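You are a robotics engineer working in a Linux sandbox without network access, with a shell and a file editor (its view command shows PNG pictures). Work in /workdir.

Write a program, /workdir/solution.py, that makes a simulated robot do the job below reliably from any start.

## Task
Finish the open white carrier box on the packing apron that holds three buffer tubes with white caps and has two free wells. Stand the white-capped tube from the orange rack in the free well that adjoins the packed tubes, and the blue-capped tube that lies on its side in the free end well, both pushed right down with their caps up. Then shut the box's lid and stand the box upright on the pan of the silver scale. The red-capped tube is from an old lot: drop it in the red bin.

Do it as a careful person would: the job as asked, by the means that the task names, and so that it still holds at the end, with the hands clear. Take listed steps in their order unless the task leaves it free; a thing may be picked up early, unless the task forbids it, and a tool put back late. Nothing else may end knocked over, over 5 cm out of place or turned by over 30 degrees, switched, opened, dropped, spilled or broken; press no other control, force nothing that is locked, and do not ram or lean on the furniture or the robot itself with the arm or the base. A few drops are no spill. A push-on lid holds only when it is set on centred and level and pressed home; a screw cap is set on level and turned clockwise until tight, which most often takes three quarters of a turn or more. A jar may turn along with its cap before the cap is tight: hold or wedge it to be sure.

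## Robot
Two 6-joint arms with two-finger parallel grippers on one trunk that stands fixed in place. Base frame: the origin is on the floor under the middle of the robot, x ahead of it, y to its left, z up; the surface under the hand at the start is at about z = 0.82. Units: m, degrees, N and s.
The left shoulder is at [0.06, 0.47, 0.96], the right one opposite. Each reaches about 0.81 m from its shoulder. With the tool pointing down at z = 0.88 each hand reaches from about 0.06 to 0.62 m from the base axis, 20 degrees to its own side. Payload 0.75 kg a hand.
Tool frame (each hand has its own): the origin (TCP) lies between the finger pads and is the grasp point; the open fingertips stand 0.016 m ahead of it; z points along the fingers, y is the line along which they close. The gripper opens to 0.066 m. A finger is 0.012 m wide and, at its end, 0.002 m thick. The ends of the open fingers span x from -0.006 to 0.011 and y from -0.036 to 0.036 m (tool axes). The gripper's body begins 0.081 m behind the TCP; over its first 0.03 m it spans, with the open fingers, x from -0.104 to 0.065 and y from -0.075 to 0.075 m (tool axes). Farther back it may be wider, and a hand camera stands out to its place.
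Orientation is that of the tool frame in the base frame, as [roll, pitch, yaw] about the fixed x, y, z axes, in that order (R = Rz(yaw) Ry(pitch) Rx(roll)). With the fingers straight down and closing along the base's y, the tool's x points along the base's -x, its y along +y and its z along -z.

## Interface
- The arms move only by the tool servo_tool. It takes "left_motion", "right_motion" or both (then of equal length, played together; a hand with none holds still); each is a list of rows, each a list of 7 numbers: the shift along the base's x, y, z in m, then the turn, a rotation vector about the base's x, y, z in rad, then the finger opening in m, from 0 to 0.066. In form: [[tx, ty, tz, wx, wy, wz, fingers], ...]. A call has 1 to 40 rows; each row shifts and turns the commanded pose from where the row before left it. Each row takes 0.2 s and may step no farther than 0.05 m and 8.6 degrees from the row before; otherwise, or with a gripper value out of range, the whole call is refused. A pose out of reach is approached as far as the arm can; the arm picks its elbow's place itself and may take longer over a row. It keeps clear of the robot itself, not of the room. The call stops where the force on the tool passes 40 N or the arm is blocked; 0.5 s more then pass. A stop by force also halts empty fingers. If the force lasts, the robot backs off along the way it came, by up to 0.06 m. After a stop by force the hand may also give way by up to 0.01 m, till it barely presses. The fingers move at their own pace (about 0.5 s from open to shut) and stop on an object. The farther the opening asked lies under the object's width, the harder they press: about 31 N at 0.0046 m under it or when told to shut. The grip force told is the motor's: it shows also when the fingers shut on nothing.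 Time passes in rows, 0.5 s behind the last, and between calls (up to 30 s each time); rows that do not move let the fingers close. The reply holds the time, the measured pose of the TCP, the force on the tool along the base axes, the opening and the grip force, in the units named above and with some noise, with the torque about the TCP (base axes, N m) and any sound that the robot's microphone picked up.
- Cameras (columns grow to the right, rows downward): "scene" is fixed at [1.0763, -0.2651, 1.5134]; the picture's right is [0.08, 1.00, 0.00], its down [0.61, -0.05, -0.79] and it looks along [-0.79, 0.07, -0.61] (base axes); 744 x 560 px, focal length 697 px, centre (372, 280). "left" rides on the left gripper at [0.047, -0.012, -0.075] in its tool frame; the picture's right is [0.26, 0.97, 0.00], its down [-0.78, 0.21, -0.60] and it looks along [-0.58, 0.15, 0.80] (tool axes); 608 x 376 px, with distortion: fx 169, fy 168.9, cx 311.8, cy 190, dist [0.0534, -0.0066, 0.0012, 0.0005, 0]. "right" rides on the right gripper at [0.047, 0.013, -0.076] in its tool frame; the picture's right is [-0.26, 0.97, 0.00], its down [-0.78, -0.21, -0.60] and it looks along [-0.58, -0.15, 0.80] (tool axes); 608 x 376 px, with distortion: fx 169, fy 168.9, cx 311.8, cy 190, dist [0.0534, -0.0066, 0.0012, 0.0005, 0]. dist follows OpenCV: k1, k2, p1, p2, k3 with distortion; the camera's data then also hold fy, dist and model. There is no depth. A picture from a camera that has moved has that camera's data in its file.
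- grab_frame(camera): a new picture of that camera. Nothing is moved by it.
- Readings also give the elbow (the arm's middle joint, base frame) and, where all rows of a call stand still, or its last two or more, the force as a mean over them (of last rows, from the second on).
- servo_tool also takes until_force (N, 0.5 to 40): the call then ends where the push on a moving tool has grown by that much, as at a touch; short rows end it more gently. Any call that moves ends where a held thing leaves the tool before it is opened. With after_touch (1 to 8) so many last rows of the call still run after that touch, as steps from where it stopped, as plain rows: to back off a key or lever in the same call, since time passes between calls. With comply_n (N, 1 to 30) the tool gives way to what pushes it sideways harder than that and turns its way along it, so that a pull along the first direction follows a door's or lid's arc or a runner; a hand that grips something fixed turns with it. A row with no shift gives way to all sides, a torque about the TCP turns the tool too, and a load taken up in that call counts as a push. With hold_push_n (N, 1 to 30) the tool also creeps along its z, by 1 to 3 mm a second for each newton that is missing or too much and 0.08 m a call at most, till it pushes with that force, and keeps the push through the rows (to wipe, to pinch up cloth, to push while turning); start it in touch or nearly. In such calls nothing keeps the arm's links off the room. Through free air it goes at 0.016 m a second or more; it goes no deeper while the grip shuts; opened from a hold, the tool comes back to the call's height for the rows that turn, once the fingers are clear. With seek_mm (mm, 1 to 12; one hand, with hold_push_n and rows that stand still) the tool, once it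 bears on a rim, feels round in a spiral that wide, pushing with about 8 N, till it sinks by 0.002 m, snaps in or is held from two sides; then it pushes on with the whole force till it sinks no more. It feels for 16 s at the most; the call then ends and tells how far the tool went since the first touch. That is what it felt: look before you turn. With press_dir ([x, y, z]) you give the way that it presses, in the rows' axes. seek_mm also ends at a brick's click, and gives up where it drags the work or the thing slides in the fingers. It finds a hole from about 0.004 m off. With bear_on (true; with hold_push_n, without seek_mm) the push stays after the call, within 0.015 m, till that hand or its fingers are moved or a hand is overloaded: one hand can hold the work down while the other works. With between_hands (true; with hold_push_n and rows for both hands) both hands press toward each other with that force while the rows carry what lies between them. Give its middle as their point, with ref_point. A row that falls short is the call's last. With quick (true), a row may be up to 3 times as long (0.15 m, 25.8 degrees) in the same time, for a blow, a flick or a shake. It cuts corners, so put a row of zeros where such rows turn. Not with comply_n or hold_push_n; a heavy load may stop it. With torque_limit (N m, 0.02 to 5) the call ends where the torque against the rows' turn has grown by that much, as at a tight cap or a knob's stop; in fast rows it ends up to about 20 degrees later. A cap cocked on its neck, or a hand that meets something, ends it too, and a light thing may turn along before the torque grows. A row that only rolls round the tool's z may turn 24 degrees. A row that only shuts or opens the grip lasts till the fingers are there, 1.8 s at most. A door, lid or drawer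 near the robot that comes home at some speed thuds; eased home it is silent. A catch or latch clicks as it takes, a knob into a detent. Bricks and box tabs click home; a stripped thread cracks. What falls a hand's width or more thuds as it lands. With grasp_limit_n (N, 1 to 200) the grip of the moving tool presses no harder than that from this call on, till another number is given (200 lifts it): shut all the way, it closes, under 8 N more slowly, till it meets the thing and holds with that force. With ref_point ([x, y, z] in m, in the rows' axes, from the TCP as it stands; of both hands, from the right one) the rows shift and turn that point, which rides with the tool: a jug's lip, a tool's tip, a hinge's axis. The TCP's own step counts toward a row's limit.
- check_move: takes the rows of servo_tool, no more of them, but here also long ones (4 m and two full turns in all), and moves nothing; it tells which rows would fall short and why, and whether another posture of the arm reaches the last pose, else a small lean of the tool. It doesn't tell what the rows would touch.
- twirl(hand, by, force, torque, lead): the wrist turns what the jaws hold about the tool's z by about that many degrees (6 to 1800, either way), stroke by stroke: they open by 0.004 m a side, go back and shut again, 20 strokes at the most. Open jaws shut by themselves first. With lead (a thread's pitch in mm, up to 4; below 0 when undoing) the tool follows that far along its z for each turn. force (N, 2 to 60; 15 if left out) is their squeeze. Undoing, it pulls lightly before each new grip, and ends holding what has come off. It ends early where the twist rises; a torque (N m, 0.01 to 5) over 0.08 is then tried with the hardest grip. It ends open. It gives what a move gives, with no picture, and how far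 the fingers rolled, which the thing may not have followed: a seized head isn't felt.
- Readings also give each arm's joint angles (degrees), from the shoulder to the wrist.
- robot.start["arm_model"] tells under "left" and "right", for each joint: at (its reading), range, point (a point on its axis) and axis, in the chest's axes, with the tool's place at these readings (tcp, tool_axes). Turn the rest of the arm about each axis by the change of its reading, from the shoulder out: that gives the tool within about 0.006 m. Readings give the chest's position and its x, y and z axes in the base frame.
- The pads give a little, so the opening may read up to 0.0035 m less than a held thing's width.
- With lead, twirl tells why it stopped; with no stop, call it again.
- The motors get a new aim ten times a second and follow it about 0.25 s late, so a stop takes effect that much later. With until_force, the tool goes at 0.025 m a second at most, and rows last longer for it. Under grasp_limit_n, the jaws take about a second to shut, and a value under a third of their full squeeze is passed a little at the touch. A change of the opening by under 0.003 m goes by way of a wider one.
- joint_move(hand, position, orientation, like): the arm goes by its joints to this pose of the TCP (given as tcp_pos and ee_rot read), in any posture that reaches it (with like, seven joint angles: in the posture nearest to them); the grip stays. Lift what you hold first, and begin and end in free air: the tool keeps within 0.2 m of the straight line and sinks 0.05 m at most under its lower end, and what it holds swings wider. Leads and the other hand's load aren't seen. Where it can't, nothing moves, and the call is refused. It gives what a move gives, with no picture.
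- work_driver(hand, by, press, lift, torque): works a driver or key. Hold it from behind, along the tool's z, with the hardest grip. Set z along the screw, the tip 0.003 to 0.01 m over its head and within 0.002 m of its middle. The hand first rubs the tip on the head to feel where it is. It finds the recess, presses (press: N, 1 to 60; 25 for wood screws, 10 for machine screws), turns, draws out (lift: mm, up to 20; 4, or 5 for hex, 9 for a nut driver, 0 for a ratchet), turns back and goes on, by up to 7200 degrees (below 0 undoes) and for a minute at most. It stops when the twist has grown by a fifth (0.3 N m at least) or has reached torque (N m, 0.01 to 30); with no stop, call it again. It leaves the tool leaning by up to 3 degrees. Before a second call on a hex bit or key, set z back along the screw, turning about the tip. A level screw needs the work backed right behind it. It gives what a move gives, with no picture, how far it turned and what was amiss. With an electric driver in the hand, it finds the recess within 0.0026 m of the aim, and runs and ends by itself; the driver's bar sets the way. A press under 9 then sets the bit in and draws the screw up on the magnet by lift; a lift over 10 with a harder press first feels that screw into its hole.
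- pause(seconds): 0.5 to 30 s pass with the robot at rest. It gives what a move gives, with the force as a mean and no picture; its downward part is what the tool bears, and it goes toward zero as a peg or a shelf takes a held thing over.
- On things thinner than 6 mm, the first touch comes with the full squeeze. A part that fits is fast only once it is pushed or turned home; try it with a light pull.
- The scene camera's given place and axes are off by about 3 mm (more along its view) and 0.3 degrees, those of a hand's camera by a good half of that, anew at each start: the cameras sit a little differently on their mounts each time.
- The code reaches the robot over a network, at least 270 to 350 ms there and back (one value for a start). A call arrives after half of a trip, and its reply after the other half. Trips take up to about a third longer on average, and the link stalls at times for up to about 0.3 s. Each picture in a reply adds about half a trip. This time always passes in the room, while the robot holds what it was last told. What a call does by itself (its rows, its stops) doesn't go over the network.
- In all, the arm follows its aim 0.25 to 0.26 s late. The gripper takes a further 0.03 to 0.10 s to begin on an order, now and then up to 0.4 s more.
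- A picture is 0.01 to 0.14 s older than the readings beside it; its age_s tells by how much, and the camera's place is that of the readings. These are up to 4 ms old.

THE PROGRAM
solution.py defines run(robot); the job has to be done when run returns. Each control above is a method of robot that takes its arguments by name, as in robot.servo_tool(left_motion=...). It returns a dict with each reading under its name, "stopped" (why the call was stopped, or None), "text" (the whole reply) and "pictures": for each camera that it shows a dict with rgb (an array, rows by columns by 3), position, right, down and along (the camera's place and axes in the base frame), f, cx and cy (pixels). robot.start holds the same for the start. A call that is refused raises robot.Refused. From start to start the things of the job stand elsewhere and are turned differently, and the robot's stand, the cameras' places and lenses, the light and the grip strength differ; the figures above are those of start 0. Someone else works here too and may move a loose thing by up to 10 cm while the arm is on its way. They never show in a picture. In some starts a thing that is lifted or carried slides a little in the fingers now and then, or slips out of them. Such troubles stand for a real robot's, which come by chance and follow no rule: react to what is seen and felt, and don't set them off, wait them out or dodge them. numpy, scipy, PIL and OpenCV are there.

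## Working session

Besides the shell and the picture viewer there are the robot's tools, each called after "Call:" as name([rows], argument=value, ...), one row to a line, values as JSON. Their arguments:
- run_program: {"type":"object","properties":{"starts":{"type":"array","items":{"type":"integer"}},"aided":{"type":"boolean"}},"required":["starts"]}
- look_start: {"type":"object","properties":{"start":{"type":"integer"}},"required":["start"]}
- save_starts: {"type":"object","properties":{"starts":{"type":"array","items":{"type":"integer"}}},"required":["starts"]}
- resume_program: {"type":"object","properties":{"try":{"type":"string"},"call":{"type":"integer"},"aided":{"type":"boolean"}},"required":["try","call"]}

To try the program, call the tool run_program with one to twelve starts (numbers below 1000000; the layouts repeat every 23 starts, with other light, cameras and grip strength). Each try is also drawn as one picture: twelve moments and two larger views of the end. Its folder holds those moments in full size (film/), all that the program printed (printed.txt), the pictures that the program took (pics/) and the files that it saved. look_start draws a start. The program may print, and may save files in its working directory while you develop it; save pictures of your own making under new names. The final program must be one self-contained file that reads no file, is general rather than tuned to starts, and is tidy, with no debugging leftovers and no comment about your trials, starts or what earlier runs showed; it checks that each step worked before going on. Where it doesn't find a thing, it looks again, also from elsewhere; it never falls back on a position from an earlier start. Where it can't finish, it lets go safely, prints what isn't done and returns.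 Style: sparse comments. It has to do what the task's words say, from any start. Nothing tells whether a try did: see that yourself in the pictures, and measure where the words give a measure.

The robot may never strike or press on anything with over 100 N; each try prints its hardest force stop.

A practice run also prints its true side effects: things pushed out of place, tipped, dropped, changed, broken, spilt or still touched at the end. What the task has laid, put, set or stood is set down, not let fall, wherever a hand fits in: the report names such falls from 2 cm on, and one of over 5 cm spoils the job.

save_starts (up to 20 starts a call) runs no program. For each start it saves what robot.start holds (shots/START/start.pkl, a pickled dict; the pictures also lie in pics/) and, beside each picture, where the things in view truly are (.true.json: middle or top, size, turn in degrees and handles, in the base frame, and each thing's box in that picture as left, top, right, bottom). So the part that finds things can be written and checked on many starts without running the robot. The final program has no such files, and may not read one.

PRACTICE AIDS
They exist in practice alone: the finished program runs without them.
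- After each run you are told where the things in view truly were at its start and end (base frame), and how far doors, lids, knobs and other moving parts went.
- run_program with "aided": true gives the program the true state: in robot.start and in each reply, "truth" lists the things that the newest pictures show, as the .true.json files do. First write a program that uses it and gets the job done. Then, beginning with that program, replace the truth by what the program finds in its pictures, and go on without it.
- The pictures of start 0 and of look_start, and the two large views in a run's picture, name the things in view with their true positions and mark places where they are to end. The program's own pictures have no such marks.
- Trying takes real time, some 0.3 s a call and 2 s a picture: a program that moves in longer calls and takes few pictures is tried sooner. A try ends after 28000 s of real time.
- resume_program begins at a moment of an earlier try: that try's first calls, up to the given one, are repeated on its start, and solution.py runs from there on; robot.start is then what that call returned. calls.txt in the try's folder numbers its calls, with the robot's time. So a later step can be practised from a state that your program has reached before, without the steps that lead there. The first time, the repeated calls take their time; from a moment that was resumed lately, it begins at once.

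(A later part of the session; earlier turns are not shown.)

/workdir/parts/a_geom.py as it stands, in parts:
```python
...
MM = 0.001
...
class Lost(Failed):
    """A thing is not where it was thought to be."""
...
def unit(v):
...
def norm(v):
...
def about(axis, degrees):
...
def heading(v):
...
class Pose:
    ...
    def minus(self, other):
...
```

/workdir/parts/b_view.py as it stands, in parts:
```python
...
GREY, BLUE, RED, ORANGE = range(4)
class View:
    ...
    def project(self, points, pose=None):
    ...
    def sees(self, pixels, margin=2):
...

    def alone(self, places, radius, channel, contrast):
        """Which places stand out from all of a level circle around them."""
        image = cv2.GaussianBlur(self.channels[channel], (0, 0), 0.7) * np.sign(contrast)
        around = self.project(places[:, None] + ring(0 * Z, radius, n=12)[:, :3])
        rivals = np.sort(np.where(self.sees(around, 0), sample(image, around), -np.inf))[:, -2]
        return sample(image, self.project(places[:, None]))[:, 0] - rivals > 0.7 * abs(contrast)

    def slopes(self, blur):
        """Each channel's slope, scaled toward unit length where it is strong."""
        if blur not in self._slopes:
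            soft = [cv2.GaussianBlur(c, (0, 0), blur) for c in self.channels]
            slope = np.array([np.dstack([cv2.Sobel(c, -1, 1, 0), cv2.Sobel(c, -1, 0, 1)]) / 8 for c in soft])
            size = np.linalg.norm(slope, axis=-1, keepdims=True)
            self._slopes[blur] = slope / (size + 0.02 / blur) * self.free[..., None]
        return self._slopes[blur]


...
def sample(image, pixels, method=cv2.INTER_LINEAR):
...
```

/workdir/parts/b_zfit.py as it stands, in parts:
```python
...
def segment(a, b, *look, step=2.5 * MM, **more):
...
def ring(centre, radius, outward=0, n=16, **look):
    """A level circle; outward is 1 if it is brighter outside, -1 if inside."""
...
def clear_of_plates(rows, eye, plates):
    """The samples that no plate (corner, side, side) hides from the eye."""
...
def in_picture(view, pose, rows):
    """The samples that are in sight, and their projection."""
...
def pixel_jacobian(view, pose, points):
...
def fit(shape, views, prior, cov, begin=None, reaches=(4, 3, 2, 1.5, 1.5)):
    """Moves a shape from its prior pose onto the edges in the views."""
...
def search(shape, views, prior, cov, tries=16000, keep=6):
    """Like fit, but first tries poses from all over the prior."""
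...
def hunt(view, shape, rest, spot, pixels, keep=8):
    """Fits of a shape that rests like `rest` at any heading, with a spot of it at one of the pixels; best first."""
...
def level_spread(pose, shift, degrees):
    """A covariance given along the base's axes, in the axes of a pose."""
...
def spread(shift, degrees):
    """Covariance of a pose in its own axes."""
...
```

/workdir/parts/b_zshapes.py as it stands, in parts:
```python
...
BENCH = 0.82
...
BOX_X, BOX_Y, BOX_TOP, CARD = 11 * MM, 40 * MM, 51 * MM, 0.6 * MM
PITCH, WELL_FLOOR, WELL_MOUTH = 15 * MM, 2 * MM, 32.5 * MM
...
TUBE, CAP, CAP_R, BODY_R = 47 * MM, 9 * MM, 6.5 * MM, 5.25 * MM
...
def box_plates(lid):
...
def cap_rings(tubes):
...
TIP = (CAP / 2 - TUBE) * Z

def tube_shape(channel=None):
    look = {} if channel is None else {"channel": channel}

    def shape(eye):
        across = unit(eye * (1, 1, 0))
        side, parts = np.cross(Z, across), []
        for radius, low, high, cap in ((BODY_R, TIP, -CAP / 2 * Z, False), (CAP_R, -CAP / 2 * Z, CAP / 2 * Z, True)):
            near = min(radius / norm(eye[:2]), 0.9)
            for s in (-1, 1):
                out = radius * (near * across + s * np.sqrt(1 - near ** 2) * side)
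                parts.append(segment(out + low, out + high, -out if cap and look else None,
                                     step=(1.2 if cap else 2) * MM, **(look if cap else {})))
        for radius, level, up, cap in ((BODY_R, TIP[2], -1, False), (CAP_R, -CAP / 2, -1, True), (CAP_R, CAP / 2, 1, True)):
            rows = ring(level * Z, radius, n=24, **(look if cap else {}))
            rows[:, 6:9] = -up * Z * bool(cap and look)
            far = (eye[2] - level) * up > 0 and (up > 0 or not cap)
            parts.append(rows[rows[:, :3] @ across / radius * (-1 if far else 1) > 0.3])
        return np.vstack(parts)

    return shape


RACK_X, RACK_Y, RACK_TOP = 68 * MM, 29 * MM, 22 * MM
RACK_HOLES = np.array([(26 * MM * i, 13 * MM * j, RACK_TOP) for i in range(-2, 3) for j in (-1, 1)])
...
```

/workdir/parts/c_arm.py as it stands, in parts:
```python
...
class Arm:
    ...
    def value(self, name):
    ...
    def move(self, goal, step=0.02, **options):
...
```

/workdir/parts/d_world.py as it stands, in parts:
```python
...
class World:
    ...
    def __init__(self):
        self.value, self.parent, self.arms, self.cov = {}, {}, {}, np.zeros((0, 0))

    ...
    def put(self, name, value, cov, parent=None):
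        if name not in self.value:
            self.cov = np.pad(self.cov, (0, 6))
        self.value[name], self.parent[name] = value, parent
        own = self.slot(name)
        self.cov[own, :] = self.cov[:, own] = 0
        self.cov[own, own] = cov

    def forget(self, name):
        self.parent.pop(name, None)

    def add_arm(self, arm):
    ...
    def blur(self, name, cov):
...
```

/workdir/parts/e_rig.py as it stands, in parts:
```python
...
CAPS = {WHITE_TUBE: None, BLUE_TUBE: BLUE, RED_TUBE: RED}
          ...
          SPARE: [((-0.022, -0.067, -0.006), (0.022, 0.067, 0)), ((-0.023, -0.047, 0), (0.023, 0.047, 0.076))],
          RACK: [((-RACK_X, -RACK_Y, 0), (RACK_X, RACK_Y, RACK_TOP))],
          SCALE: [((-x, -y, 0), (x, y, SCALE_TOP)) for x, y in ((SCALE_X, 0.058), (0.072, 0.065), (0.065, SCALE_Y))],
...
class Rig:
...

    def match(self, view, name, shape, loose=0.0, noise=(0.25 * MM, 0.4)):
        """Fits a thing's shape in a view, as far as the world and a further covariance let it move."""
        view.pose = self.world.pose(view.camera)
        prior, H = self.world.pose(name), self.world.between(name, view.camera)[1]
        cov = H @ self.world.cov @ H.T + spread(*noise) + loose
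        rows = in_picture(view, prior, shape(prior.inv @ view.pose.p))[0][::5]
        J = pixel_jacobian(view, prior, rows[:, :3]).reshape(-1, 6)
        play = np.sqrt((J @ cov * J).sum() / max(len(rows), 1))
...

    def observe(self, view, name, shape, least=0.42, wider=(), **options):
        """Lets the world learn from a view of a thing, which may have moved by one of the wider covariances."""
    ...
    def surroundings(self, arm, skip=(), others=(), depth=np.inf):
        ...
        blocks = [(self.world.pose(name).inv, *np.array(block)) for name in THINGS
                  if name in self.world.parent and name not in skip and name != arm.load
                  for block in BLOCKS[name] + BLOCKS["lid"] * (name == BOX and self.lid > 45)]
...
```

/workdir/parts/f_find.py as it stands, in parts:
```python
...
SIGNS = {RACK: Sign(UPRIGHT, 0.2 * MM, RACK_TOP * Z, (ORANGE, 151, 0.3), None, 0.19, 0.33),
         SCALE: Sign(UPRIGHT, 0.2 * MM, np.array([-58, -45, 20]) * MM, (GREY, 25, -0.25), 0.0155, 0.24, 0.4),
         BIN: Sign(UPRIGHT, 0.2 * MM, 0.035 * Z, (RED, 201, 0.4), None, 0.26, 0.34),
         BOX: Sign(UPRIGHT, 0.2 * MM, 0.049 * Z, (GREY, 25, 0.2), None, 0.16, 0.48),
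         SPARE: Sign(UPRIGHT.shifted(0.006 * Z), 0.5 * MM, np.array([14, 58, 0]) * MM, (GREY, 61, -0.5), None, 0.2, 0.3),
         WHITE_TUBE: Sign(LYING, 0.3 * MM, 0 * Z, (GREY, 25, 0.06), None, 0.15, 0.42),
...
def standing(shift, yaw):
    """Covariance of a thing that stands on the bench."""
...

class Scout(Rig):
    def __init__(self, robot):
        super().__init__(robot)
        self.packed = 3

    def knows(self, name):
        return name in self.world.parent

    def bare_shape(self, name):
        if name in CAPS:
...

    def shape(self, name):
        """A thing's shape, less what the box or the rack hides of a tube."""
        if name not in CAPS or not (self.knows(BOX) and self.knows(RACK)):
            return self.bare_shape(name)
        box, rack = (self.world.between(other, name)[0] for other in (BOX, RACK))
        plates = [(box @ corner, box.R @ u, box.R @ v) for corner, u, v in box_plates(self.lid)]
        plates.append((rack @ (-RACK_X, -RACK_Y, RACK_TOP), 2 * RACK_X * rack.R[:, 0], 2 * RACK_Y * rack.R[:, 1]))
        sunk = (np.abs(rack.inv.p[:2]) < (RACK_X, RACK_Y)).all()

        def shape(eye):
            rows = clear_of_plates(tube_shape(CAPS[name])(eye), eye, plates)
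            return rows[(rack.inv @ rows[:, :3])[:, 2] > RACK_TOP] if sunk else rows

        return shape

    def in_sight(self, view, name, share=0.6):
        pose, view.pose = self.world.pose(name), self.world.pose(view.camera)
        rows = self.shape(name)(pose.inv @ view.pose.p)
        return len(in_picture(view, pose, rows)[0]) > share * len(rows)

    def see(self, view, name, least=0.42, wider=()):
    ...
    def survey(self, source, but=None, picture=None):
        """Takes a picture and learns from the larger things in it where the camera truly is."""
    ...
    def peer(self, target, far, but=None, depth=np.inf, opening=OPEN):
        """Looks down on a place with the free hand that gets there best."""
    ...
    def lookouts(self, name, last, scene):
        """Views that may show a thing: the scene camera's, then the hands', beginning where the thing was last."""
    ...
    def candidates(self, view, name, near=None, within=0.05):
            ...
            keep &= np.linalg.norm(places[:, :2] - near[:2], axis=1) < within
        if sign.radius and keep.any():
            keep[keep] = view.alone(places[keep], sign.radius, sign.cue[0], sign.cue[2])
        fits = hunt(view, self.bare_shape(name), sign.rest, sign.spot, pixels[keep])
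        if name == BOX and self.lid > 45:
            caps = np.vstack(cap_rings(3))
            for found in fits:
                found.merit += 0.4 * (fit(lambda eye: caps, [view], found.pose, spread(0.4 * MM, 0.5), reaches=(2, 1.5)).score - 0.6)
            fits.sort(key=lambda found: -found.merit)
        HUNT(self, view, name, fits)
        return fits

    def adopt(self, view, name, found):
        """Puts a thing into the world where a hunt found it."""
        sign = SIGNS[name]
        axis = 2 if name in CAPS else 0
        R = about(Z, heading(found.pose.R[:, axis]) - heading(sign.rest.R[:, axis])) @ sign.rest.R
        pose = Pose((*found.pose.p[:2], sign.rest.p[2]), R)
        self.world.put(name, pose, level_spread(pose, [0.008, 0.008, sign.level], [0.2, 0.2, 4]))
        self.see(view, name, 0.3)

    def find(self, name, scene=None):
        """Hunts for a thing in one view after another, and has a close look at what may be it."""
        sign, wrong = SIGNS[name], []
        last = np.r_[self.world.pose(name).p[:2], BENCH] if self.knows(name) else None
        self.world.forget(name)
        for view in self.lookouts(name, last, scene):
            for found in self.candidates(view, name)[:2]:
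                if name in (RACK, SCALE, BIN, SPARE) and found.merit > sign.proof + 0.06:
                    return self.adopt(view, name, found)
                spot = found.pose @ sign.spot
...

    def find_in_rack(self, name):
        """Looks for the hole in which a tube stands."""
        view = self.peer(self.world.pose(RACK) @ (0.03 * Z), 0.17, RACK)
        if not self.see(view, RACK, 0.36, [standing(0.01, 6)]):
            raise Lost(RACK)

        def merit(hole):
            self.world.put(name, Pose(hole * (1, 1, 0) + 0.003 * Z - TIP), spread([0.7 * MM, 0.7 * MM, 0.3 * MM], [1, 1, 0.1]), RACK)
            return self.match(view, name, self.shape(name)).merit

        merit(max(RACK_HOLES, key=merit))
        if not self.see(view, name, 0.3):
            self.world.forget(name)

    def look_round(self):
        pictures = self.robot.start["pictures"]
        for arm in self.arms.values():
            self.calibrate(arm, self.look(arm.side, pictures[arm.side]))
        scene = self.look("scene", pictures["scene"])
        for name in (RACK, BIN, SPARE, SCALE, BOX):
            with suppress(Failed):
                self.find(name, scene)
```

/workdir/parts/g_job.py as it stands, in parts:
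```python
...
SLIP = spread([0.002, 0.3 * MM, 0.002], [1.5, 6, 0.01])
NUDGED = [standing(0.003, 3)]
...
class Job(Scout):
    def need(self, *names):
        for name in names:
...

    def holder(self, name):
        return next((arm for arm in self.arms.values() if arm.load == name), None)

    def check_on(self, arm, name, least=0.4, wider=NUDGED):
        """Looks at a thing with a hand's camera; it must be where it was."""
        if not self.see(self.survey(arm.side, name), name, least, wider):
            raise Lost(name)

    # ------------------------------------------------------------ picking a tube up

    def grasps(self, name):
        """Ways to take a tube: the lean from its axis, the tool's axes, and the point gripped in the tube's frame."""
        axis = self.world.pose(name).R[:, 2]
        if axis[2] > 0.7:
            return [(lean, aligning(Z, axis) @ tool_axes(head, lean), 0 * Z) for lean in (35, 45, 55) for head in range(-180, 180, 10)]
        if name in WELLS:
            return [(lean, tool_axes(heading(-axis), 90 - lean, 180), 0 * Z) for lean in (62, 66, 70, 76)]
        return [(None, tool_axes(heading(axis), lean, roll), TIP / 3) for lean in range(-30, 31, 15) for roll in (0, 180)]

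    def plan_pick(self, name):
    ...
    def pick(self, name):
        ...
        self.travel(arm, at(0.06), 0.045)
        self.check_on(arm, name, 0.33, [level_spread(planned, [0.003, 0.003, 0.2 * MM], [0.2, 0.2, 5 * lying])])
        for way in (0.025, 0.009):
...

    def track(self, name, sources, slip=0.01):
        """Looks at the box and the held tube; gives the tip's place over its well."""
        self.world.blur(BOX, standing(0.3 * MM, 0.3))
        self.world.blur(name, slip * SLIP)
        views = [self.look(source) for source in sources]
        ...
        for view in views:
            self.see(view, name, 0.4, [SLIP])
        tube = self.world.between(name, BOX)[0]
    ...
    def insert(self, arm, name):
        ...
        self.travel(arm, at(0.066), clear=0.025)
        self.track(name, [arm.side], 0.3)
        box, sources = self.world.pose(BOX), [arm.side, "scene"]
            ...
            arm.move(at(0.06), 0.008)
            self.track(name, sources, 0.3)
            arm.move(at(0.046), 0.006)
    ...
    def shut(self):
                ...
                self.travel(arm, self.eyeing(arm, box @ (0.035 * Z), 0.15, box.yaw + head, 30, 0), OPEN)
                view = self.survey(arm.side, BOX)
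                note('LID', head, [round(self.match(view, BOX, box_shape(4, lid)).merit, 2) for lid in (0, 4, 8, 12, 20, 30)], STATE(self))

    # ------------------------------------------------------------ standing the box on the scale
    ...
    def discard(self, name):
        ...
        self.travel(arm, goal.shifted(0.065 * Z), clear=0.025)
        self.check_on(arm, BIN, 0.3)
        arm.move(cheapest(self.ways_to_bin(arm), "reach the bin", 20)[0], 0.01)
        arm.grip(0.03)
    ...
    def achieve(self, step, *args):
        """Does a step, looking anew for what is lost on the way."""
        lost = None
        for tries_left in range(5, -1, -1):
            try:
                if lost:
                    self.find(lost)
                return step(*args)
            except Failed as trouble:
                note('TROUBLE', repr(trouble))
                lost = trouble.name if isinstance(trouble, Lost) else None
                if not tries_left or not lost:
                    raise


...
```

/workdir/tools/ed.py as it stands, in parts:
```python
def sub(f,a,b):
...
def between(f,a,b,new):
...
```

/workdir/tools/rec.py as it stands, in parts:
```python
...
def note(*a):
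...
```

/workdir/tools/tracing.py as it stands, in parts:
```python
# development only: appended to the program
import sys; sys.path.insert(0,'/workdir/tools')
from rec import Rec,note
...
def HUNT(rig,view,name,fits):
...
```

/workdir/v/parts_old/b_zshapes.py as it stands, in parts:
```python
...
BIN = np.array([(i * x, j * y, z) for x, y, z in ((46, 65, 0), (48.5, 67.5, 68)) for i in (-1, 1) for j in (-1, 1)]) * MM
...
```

View /workdir/v/a.png

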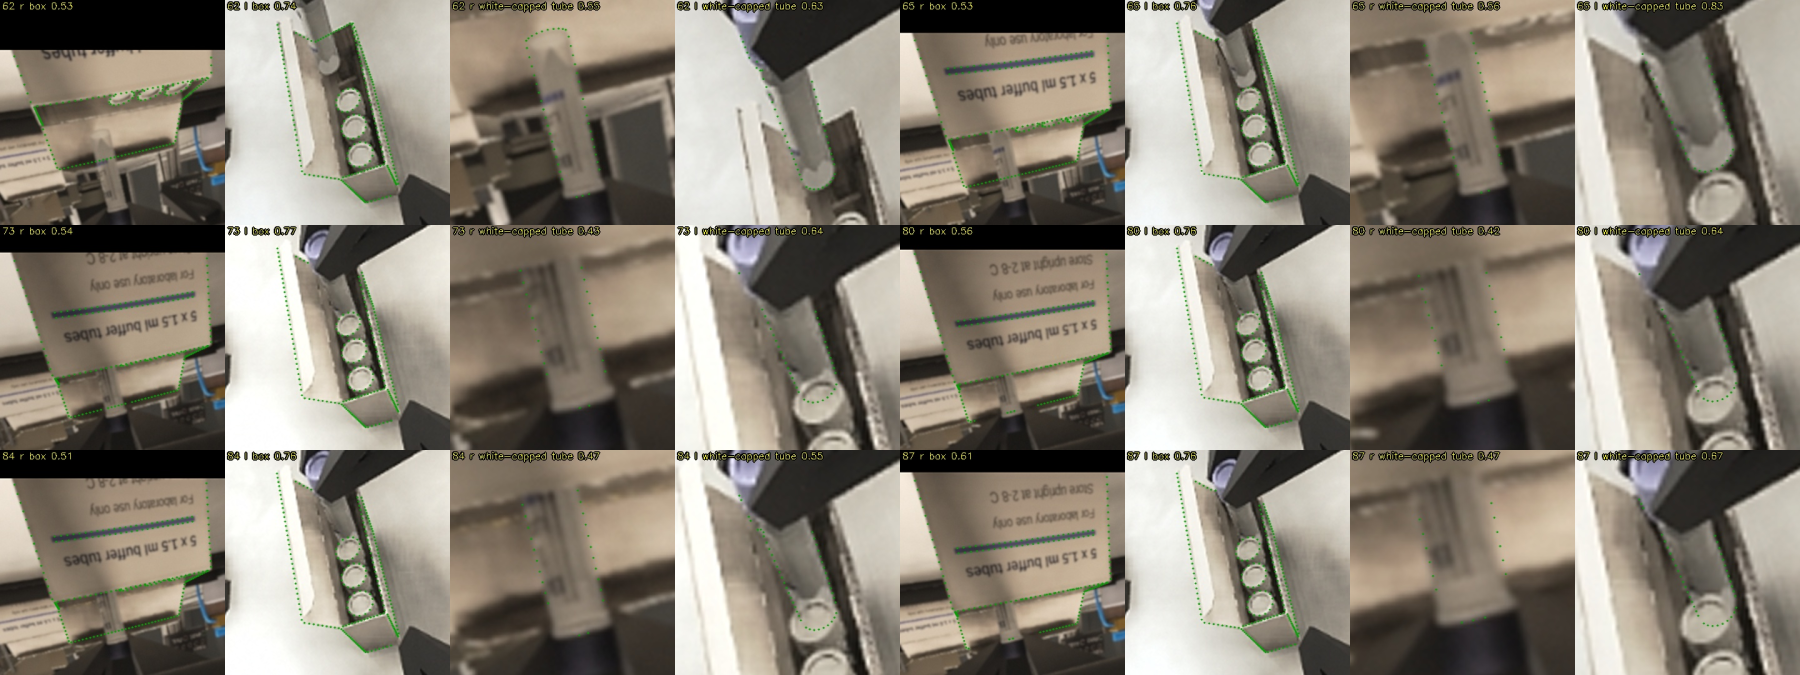

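```bash
cd /workdir && python - <<'E'
import sys; sys.path.insert(0,'/workdir/tools')
from ed import *
sub('d_world.py','''        self.parent.pop(name, None)
''','''        self.stale.add(name)

    def knows(self, name):
        return name is None or (name in self.value and name not in self.stale and self.knows(self.parent[name]))
''')
sub('d_world.py','''self.value, self.parent, self.arms, self.cov = {}, {}, {}, np.zeros((0, 0))''','''self.value, self.parent, self.arms, self.stale, self.cov = {}, {}, {}, set(), np.zeros((0, 0))''')
sub('d_world.py','''        self.value[name], self.parent[name] = value, parent
''','''        self.value[name], self.parent[name] = value, parent
        self.stale.discard(name)
''')
sub('e_rig.py','if name in self.world.parent and name not in skip','if self.world.knows(name) and name not in skip')
between('e_rig.py','    def match(','    def observe','''    def match(self, view, name, shape, loose=0.0, noise=(0.25 * MM, 0.4), begin=None):
        """Fits a thing's shape in a view, as far as the world and a further covariance let it move."""
        view.pose = self.world.pose(view.camera)
        prior, H = self.world.pose(name), self.world.between(name, view.camera)[1]
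        cov = H @ self.world.cov @ H.T + spread(*noise) + loose
        if begin:
            found = fit(shape, [view], prior, cov, begin, (3, 2, 1.5, 1.5))
        else:
            rows = in_picture(view, prior, shape(prior.inv @ view.pose.p))[0][::5]
            J = pixel_jacobian(view, prior, rows[:, :3]).reshape(-1, 6)
            play = np.sqrt((J @ cov * J).sum() / max(len(rows), 1))
            found = search(shape, [view], prior, cov, int(np.clip(150 * play ** 2, 400, 20000)), 2 + int(min(play, 8) / 2))
        found.loose, found.revision = loose, (H, cov, found.pose.minus(prior), found.cov)
        return found

''')
between('b_view.py','    def alone(','    def slopes','''    def contrast(self, places, radius, channel, sign=1, rank=-2):
        """By how much each place stands out from a level circle around it; from all but a sample of it, by default."""
        image = cv2.GaussianBlur(self.channels[channel], (0, 0), 0.7) * sign
        around = self.project(places[:, None] + ring(0 * Z, radius, n=12)[:, :3])
        rivals = np.sort(np.where(self.sees(around, 0), sample(image, around), -9))[:, rank]
        return sample(image, self.project(places[:, None]))[:, 0] - rivals

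''')
between('b_zshapes.py','def tube_shape','RACK_X, RACK_Y','''def tube_shape(channel=None, upright=False):
    """The cap's colour is in the channel; a white cap that stands upright is brightest on top."""
    look = {} if channel is None else {"channel": channel}

    def shape(eye):
        across = unit(eye * (1, 1, 0))
        side, parts = np.cross(Z, across), []
        for radius, low, high, cap in ((BODY_R, TIP, -CAP / 2 * Z, False), (CAP_R, -CAP / 2 * Z, CAP / 2 * Z, True)):
            near = min(radius / norm(eye[:2]), 0.9)
            for s in (-1, 1):
                out = radius * (near * across + s * np.sqrt(1 - near ** 2) * side)
                parts.append(segment(out + low, out + high, -out if cap and look else None,
                                     step=(1.2 if cap else 2) * MM, **(look if cap else {})))
        lit = upright and not look and unit(eye)[2] > 0.25
        for radius, level, up, cap in ((BODY_R, TIP[2], -1, False), (CAP_R, -CAP / 2, -1, True), (CAP_R, CAP / 2, 1, True)):
            if lit and up > 0:
                parts.append(ring(level * Z, 6.2 * MM, -1, 24))
                continue
            rows = ring(level * Z, radius, n=24, **(look if cap else {}))
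            rows[:, 6:9] = -up * Z * bool(cap and look)
            far = (eye[2] - level) * up > 0 and (up > 0 or not cap)
            parts.append(rows[rows[:, :3] @ across / radius * (-1 if far else 1) > 0.3])
        return np.vstack(parts)

    return shape


''')
between('f_find.py','class Scout','    def bare_shape','''class Scout(Rig):
    def __init__(self, robot):
        super().__init__(robot)
        self.packed, self.last = 3, {}

''')
s=open('/workdir/parts/f_find.py').read().replace('self.knows(','self.world.knows('); open('/workdir/parts/f_find.py','w').write(s)
s=open('/workdir/parts/g_job.py').read().replace('self.knows(','self.world.knows('); open('/workdir/parts/g_job.py','w').write(s)
between('f_find.py','    def shape(self','    def in_sight','''    def shape(self, name):
        """A thing's shape, less what the box, the packed caps or the rack hide of a tube."""
        if name not in CAPS:
            return self.bare_shape(name)
        outline, plates, sunk = tube_shape(CAPS[name], self.world.pose(name).R[2, 2] > 0.8), [], None
        if self.world.knows(BOX):
            box = self.world.between(BOX, name)[0]
            caps = (np.array([-CAP_R, BOX_Y, 0.047]), 2 * CAP_R * X, (0.5 * MM - self.packed * PITCH - 0.002) * Y)
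            plates = [(box @ corner, box.R @ u, box.R @ v) for corner, u, v in box_plates(self.lid) + [caps]]
        if self.world.knows(RACK):
            tube = self.world.between(name, RACK)[0]
            sunk = tube if (np.abs(tube.p[:2]) < (RACK_X, RACK_Y)).all() else None

        def shape(eye):
            rows = clear_of_plates(outline(eye), eye, plates)
            return rows[(sunk @ rows[:, :3])[:, 2] > RACK_TOP] if sunk else rows

        return shape

''')
between('f_find.py','        if sign.radius and keep.any()','    def find(self','''        if sign.radius and keep.any():
            channel, _, contrast = sign.cue
            keep[keep] = view.contrast(places[keep], sign.radius, channel, np.sign(contrast)) > 0.7 * abs(contrast)
        fits = hunt(view, self.bare_shape(name), sign.rest, sign.spot, pixels[keep])
        for found in fits:
            found.merit += self.caps_merit(view, name, found.pose)
        HUNT(self, view, name, sorted(fits, key=lambda found: -found.merit))
        return sorted(fits, key=lambda found: -found.merit)

    def caps_merit(self, view, name, pose):
        """What the caps say for or against a find: the box must show three, a tube's must have its colour."""
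        if name == BOX and self.lid > 45:
            caps = np.vstack(cap_rings(3))
            return 0.4 * (fit(lambda eye: caps, [view], pose, spread(0.4 * MM, 0.5), reaches=(2, 1.5)).score - 0.6)
        if name not in CAPS:
            return 0.0
        tints = {channel: view.contrast(pose.p[None], 0.018, channel, rank=6)[0] for channel in (BLUE, RED)}
        own = tints.pop(CAPS[name], 0.25)
        return min(own - 0.25, 0.1) - 2 * max(max(tints.values()) - 0.1, 0) * (name == WHITE_TUBE)

    def adopt(self, view, name, found):
        """Puts a thing into the world where a hunt found it."""
        sign, axis = SIGNS[name], 2 if name in CAPS else 0
        R = about(Z, heading(found.pose.R[:, axis]) - heading(sign.rest.R[:, axis])) @ sign.rest.R
        pose = Pose((*found.pose.p[:2], sign.rest.p[2]), R)
        self.world.put(name, pose, level_spread(pose, [0.03, 0.03, sign.level], [0.2, 0.2, 10]))
        self.observe(view, name, self.shape(name), -1, begin=found.pose)

''')
sub('f_find.py','''        sign, wrong = SIGNS[name], []
        last = np.r_[self.world.pose(name).p[:2], BENCH] if self.world.knows(name) else None
        self.world.forget(name)
        for view in self.lookouts(name, last, scene):
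            for found in self.candidates(view, name)[:2]:
''','''        sign, last, wrong = SIGNS[name], self.last.get(name), []
        for view in self.lookouts(name, last, scene):
            for found in self.candidates(view, name, last if name == WHITE_TUBE else None, 0.2)[:2]:
''')
between('f_find.py','    def find_in_rack','    def look_round','''    def find_in_rack(self, name):
        """Looks for the hole from which a pale tube stands out."""
        view = self.peer(self.world.pose(RACK) @ (0.03 * Z), 0.19, RACK)
        if not self.see(view, RACK, 0.36, [standing(0.01, 6)]):
            raise Lost(RACK)
        view.pose, rack = self.world.pose(view.camera), self.world.pose(RACK)
        tint = sample(view.channels[ORANGE], view.project(rack @ (RACK_HOLES[:, None] + np.outer((0, 0.004, 0.008, 0.014), Z))))
        pale = (np.median(tint) - tint.max(1)) / np.median(tint)
        note('holes', pale.round(2), np.median(tint))
        if pale.max() > 0.3:
            place = Pose(RACK_HOLES[pale.argmax()] * (1, 1, 0) + 0.003 * Z - TIP)
            self.world.put(name, place, spread([0.7 * MM, 0.7 * MM, 0.3 * MM], [1, 1, 0.1]), RACK)
            self.see(view, name, 0.3)
        else:
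            self.last[name] = rack.p

    def lose(self, name):
        if self.world.parent[name] != RACK:
            self.last[name] = np.r_[self.world.pose(name).p[:2], BENCH]
        self.world.forget(name)
        if name == RACK and self.world.parent.get(WHITE_TUBE) == RACK:
            self.world.forget(WHITE_TUBE)

    def need(self, *names):
        for name in names:
            if name == WHITE_TUBE and not self.world.knows(name) and name not in self.last:
                self.need(RACK)
                self.find_in_rack(name)
            if not self.world.knows(name):
                self.find(name)

''')
between('g_job.py','    def need(','    def holder','')
between('g_job.py','    def check_on(','    # -----','''    def check_on(self, arm, name, least=0.4, wider=NUDGED):
        """Looks at a thing with a hand's camera; it must be where it was, or else the rack that it stands in."""
        view = self.survey(arm.side, name)
        if not self.see(view, name, least, wider):
            if self.world.parent[name] != RACK:
                raise Lost(name)
            if not self.see(view, RACK, 0.33):
                raise Lost(RACK)

    def confirm(self, name, views, least):
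        """A larger thing must be where it was, in one of the views that should show it well."""
        views = [view for view in views if self.in_sight(view, name, 0.5)]
        if not any([self.see(view, name, least, [standing(0.005, 3)]) for view in views]):
            raise Lost(name)

''')
sub('g_job.py','''[level_spread(planned, [0.003, 0.003, 0.2 * MM], [0.2, 0.2, 5 * lying])])''','''[level_spread(planned, [0.003, 0.003, 0.2 * MM], [0.2, 0.2, 5])] * int(lying))''')
sub('g_job.py','''def track(self, name, sources, slip=0.01):''','''def track(self, name, sources, whole=False):''')
sub('g_job.py','''self.world.blur(name, slip * SLIP)''','''self.world.blur(name, SLIP * (0.3 if whole else 0.01))''')
sub('g_job.py','''self.see(view, name, 0.4, [SLIP])''','''self.see(view, name, 0.4, [4 * SLIP] * whole)''')
sub('g_job.py','''[arm.side], 0.3)''','''[arm.side], True)''')
sub('g_job.py','''sources, 0.3)''','''sources, True)''')
sub('g_job.py','''        view = self.survey(arm.side, BOX)
        self.see(view, BOX, 0.4, [spread(0.002, 4)])
''','''        views = [self.look(arm.side), self.look("scene")]
        self.confirm(SCALE, views, 0.33)
        self.see(views[0], BOX, 0.4, [spread(0.002, 4)])
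''')
sub('g_job.py','''        self.check_on(arm, BIN, 0.3)
''','''        self.confirm(BIN, [self.look(arm.side), self.look("scene")], 0.33)
''')
between('g_job.py','        lost = None\n','def run','''        for tries_left in range(5, -1, -1):
            try:
                return step(*args)
            except Lost as lost:
                note('TROUBLE', repr(lost), self.robot.n)
                self.lose(lost.name)
                if not tries_left:
                    raise


''')
E
./build.sh exp0.py
```

```text
(no output)
```

Call:
run_program(starts=[2,4], aided=true)

```text
start 2: the program crashed; ended at 258 s after 57 calls; force stops 0; side effects: dial box3 tipped; packed dial box3 tipped; packed dial box3 tipped; packed dial box3 tipped; packed dial box1 is still touched; picture: runs/019_start2/film.png
truly, at the start (base frame, m): packed small tube middle [0.636, -0.162, 0.846], turned -90.0 degrees; fourth well of the carrier box in dial pocket 3 top [0.4, 0.015, 0.822], turned -90.0 degrees; loose small tube middle [0.433, -0.123, 0.826], turned 0.0 degrees; last well of the carrier box in dial pocket 3 top [0.4, 0.0, 0.822], turned -90.0 degrees; box lid middle [0.417, 0.03, 0.883], turned to 120.0 degrees (shut 0.0, open 115.0); carrier box middle [0.4, 0.03, 0.845], turned -90.0 degrees; check scale pan top [0.368, -0.23, 0.838], turned -90.0 degrees; red-capped old-lot tube middle [0.53, -0.381, 0.83], turned -101.0 degrees; reject bin middle [0.293, -0.427, 0.855], turned 27.0 degrees; packed small tube middle [0.4, 0.045, 0.845], turned -53.0 degrees; packed small tube middle [0.4, 0.06, 0.845], turned -90.0 degrees; packed small tube middle [0.4, 0.03, 0.845], turned -16.0 degrees; check scale tare button middle [0.292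, -0.275, 0.839], slid to -0.0 (shut 0.0, open 0.002); check scale middle [0.35, -0.23, 0.829], turned -90.0 degrees; box lid middle [0.567, -0.05, 0.889], turned to 120.0 degrees (shut 0.0, open 115.0); carrier box middle [0.55, -0.05, 0.851], turned -90.0 degrees
truly, at the end (base frame, m): packed small tube middle [0.396, 0.017, 0.882], turned -128.0 degrees; fourth well of the carrier box in dial pocket 3 top [0.413, 0.015, 0.831], turned -90.0 degrees; loose small tube middle [0.433, -0.123, 0.826], turned 0.0 degrees; last well of the carrier box in dial pocket 3 top [0.413, 0.0, 0.831], turned -90.0 degrees; box lid middle [0.475, 0.031, 0.824], turned to 84.1 degrees (shut 0.0, open 115.0); carrier box middle [0.436, 0.031, 0.832], turned -90.0 degrees; check scale pan top [0.368, -0.23, 0.838], turned -90.0 degrees; red-capped old-lot tube middle [0.53, -0.381, 0.83], turned -101.0 degrees; reject bin middle [0.293, -0.427, 0.855], turned 27.0 degrees; packed small tube middle [0.445, 0.045, 0.831], turned -107.0 degrees; packed small tube middle [0.443, 0.06, 0.831], turned -91.0 degrees; index button middle [0.546, 0.413, 0.895], slid to -0.0 (shut 0.0, open 0.004); reset button middle [0.546, 0.477, 0.895], slid to -0.0 (shut 0.0, open 0.004); check button middle [0.546, 0.348, 0.895], slid to -0.0 (shut 0.0, open 0.004); carrier box middle [0.55, -0.05, 0.851], turned -90.0 degrees; box lid middle [0.567, -0.05, 0.889], turned to 120.0 degrees (shut 0.0, open 115.0)
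truly, parts that move: box lid turns from 0 (shut) to 115 (open) degrees: 120 at the start, 120 to 120 on the way, 120 at the end; check scale tare button slides from 0 (shut) to 2 (open) mm: -0 at the start, -0 to -0 on the way, -0 at the end; box lid turns from 0 (shut) to 115 (open) degrees: 120 at the start, 120 to 120 on the way, 120 at the end; printer lid turns from 0 (shut) to 105 (open) degrees: -0 at the start, -0 to -0 on the way, -0 at the end; box lid turns from 0 (shut) to 115 (open) degrees: 120 at the start, 84.1 to 120 on the way, 84.1 at the end; reset button slides from 0 (shut) to 4 (open) mm: -0 at the start, -0 to -0 on the way, -0 at the end; index button slides from 0 (shut) to 4 (open) mm: -0 at the start, -0 to -0 on the way, -0 at the end; emergency stop button slides from 0 (shut) to 7 (open) mm: 0 at the start, 0 to 0 on the way, 0 at the end
Traceback (most recent call last):
  File "solution.py", line 1648, in run
    job.achieve(*step)
    ~~~~~~~~~~~^^^^^^^
  File "solution.py", line 1634, in achieve
    return step(*args)
  File "solution.py", line 1502, in pack
    self.need(BOX, name)
    ~~~~~~~~~^^^^^^^^^^^
  File "solution.py", line 1316, in need
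    self.find(name)
    ~~~~~~~~~^^^^^^
  File "solution.py", line 1285, in find
    raise Failed(f"the {name} is nowhere to be seen")
<run_path>.Failed: the box is nowhere to be seen

start 4: the program crashed; ended at 317 s after 99 calls; force stops 0; side effects: none; picture: runs/019_start4/film.png
truly, at the start (base frame, m): packed small tube middle [0.636, -0.062, 0.846], turned -90.0 degrees; fourth well of the carrier box in dial pocket 3 top [0.4, 0.115, 0.822], turned -90.0 degrees; loose small tube middle [0.433, -0.023, 0.826], turned 0.0 degrees; last well of the carrier box in dial pocket 3 top [0.4, 0.1, 0.822], turned -90.0 degrees; box lid middle [0.417, 0.13, 0.883], turned to 120.0 degrees (shut 0.0, open 115.0); carrier box middle [0.4, 0.13, 0.845], turned -90.0 degrees; check scale pan top [0.368, -0.13, 0.838], turned -90.0 degrees; red-capped old-lot tube middle [0.53, -0.281, 0.83], turned -101.0 degrees; reject bin middle [0.368, -0.348, 0.855], turned -4.0 degrees; check scale tare button middle [0.292, -0.175, 0.839], slid to -0.0 (shut 0.0, open 0.002); packed small tube middle [0.4, 0.16, 0.845], turned -90.0 degrees; packed small tube middle [0.4, 0.145, 0.845], turned -53.0 degrees; packed small tube middle [0.4, 0.13, 0.845], turned -16.0 degrees; check scale middle [0.35, -0.13, 0.829], turned -90.0 degrees; box lid middle [0.567, 0.05, 0.889], turned to 120.0 degrees (shut 0.0, open 115.0); carrier box middle [0.55, 0.05, 0.851], turned -90.0 degrees
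truly, at the end (base frame, m): packed small tube middle [0.402, 0.118, 0.845], turned -131.0 degrees; fourth well of the carrier box in dial pocket 3 top [0.401, 0.118, 0.822], turned -90.0 degrees; loose small tube middle [0.433, -0.023, 0.826], turned 0.0 degrees; last well of the carrier box in dial pocket 3 top [0.401, 0.103, 0.822], turned -90.0 degrees; box lid middle [0.419, 0.133, 0.883], turned to 122.8 degrees (shut 0.0, open 115.0); carrier box middle [0.401, 0.133, 0.845], turned -90.0 degrees; check scale pan top [0.368, -0.13, 0.838], turned -90.0 degrees; red-capped old-lot tube middle [0.53, -0.281, 0.83], turned -101.0 degrees; reject bin middle [0.368, -0.348, 0.855], turned -4.0 degrees; print button middle [0.513, -0.515, 0.9], slid to -0.0 (shut 0.0, open 0.004); printer lid middle [0.591, -0.485, 0.902], turned to -0.0 degrees (shut 0.0, open 105.0); label printer middle [0.551, -0.485, 0.857], turned -90.0 degrees; used label roll middle [0.587, -0.485, 0.854], turned 0.0 degrees; steel tray middle [0.535, -0.285, 0.828], turned -95.0 degrees; label printer cord middle [0.545, -0.623, 0.831]; index button middle [0.546, 0.513, 0.895], slid to -0.0 (shut 0.0, open 0.004)
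truly, parts that move: box lid turns from 0 (shut) to 115 (open) degrees: 120 at the start, 120 to 122.8 on the way, 122.8 at the end; check scale tare button slides from 0 (shut) to 2 (open) mm: -0 at the start, -0 to -0 on the way, -0 at the end; box lid turns from 0 (shut) to 115 (open) degrees: 120 at the start, 120 to 120 on the way, 120 at the end; box lid turns from 0 (shut) to 115 (open) degrees: 120 at the start, 120 to 122.8 on the way, 122.8 at the end; index button slides from 0 (shut) to 4 (open) mm: -0 at the start, -0 to -0 on the way, -0 at the end; check button slides from 0 (shut) to 4 (open) mm: -0 at the start, -0 to -0 on the way, -0 at the end; reset button slides from 0 (shut) to 4 (open) mm: -0 at the start, -0 to -0 on the way, -0 at the end; emergency stop button slides from 0 (shut) to 7 (open) mm: 0 at the start, 0 to 0 on the way, 0 at the end
Traceback (most recent call last):
  File "solution.py", line 1648, in run
    job.achieve(*step)
    ~~~~~~~~~~~^^^^^^^
  File "solution.py", line 1634, in achieve
    return step(*args)
  File "solution.py", line 1502, in pack
    self.need(BOX, name)
    ~~~~~~~~~^^^^^^^^^^^
  File "solution.py", line 1316, in need
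    self.find(name)
    ~~~~~~~~~^^^^^^
  File "solution.py", line 1285, in find
    raise Failed(f"the {name} is nowhere to be seen")
<run_path>.Failed: the blue-capped tube is nowhere to be seen
```

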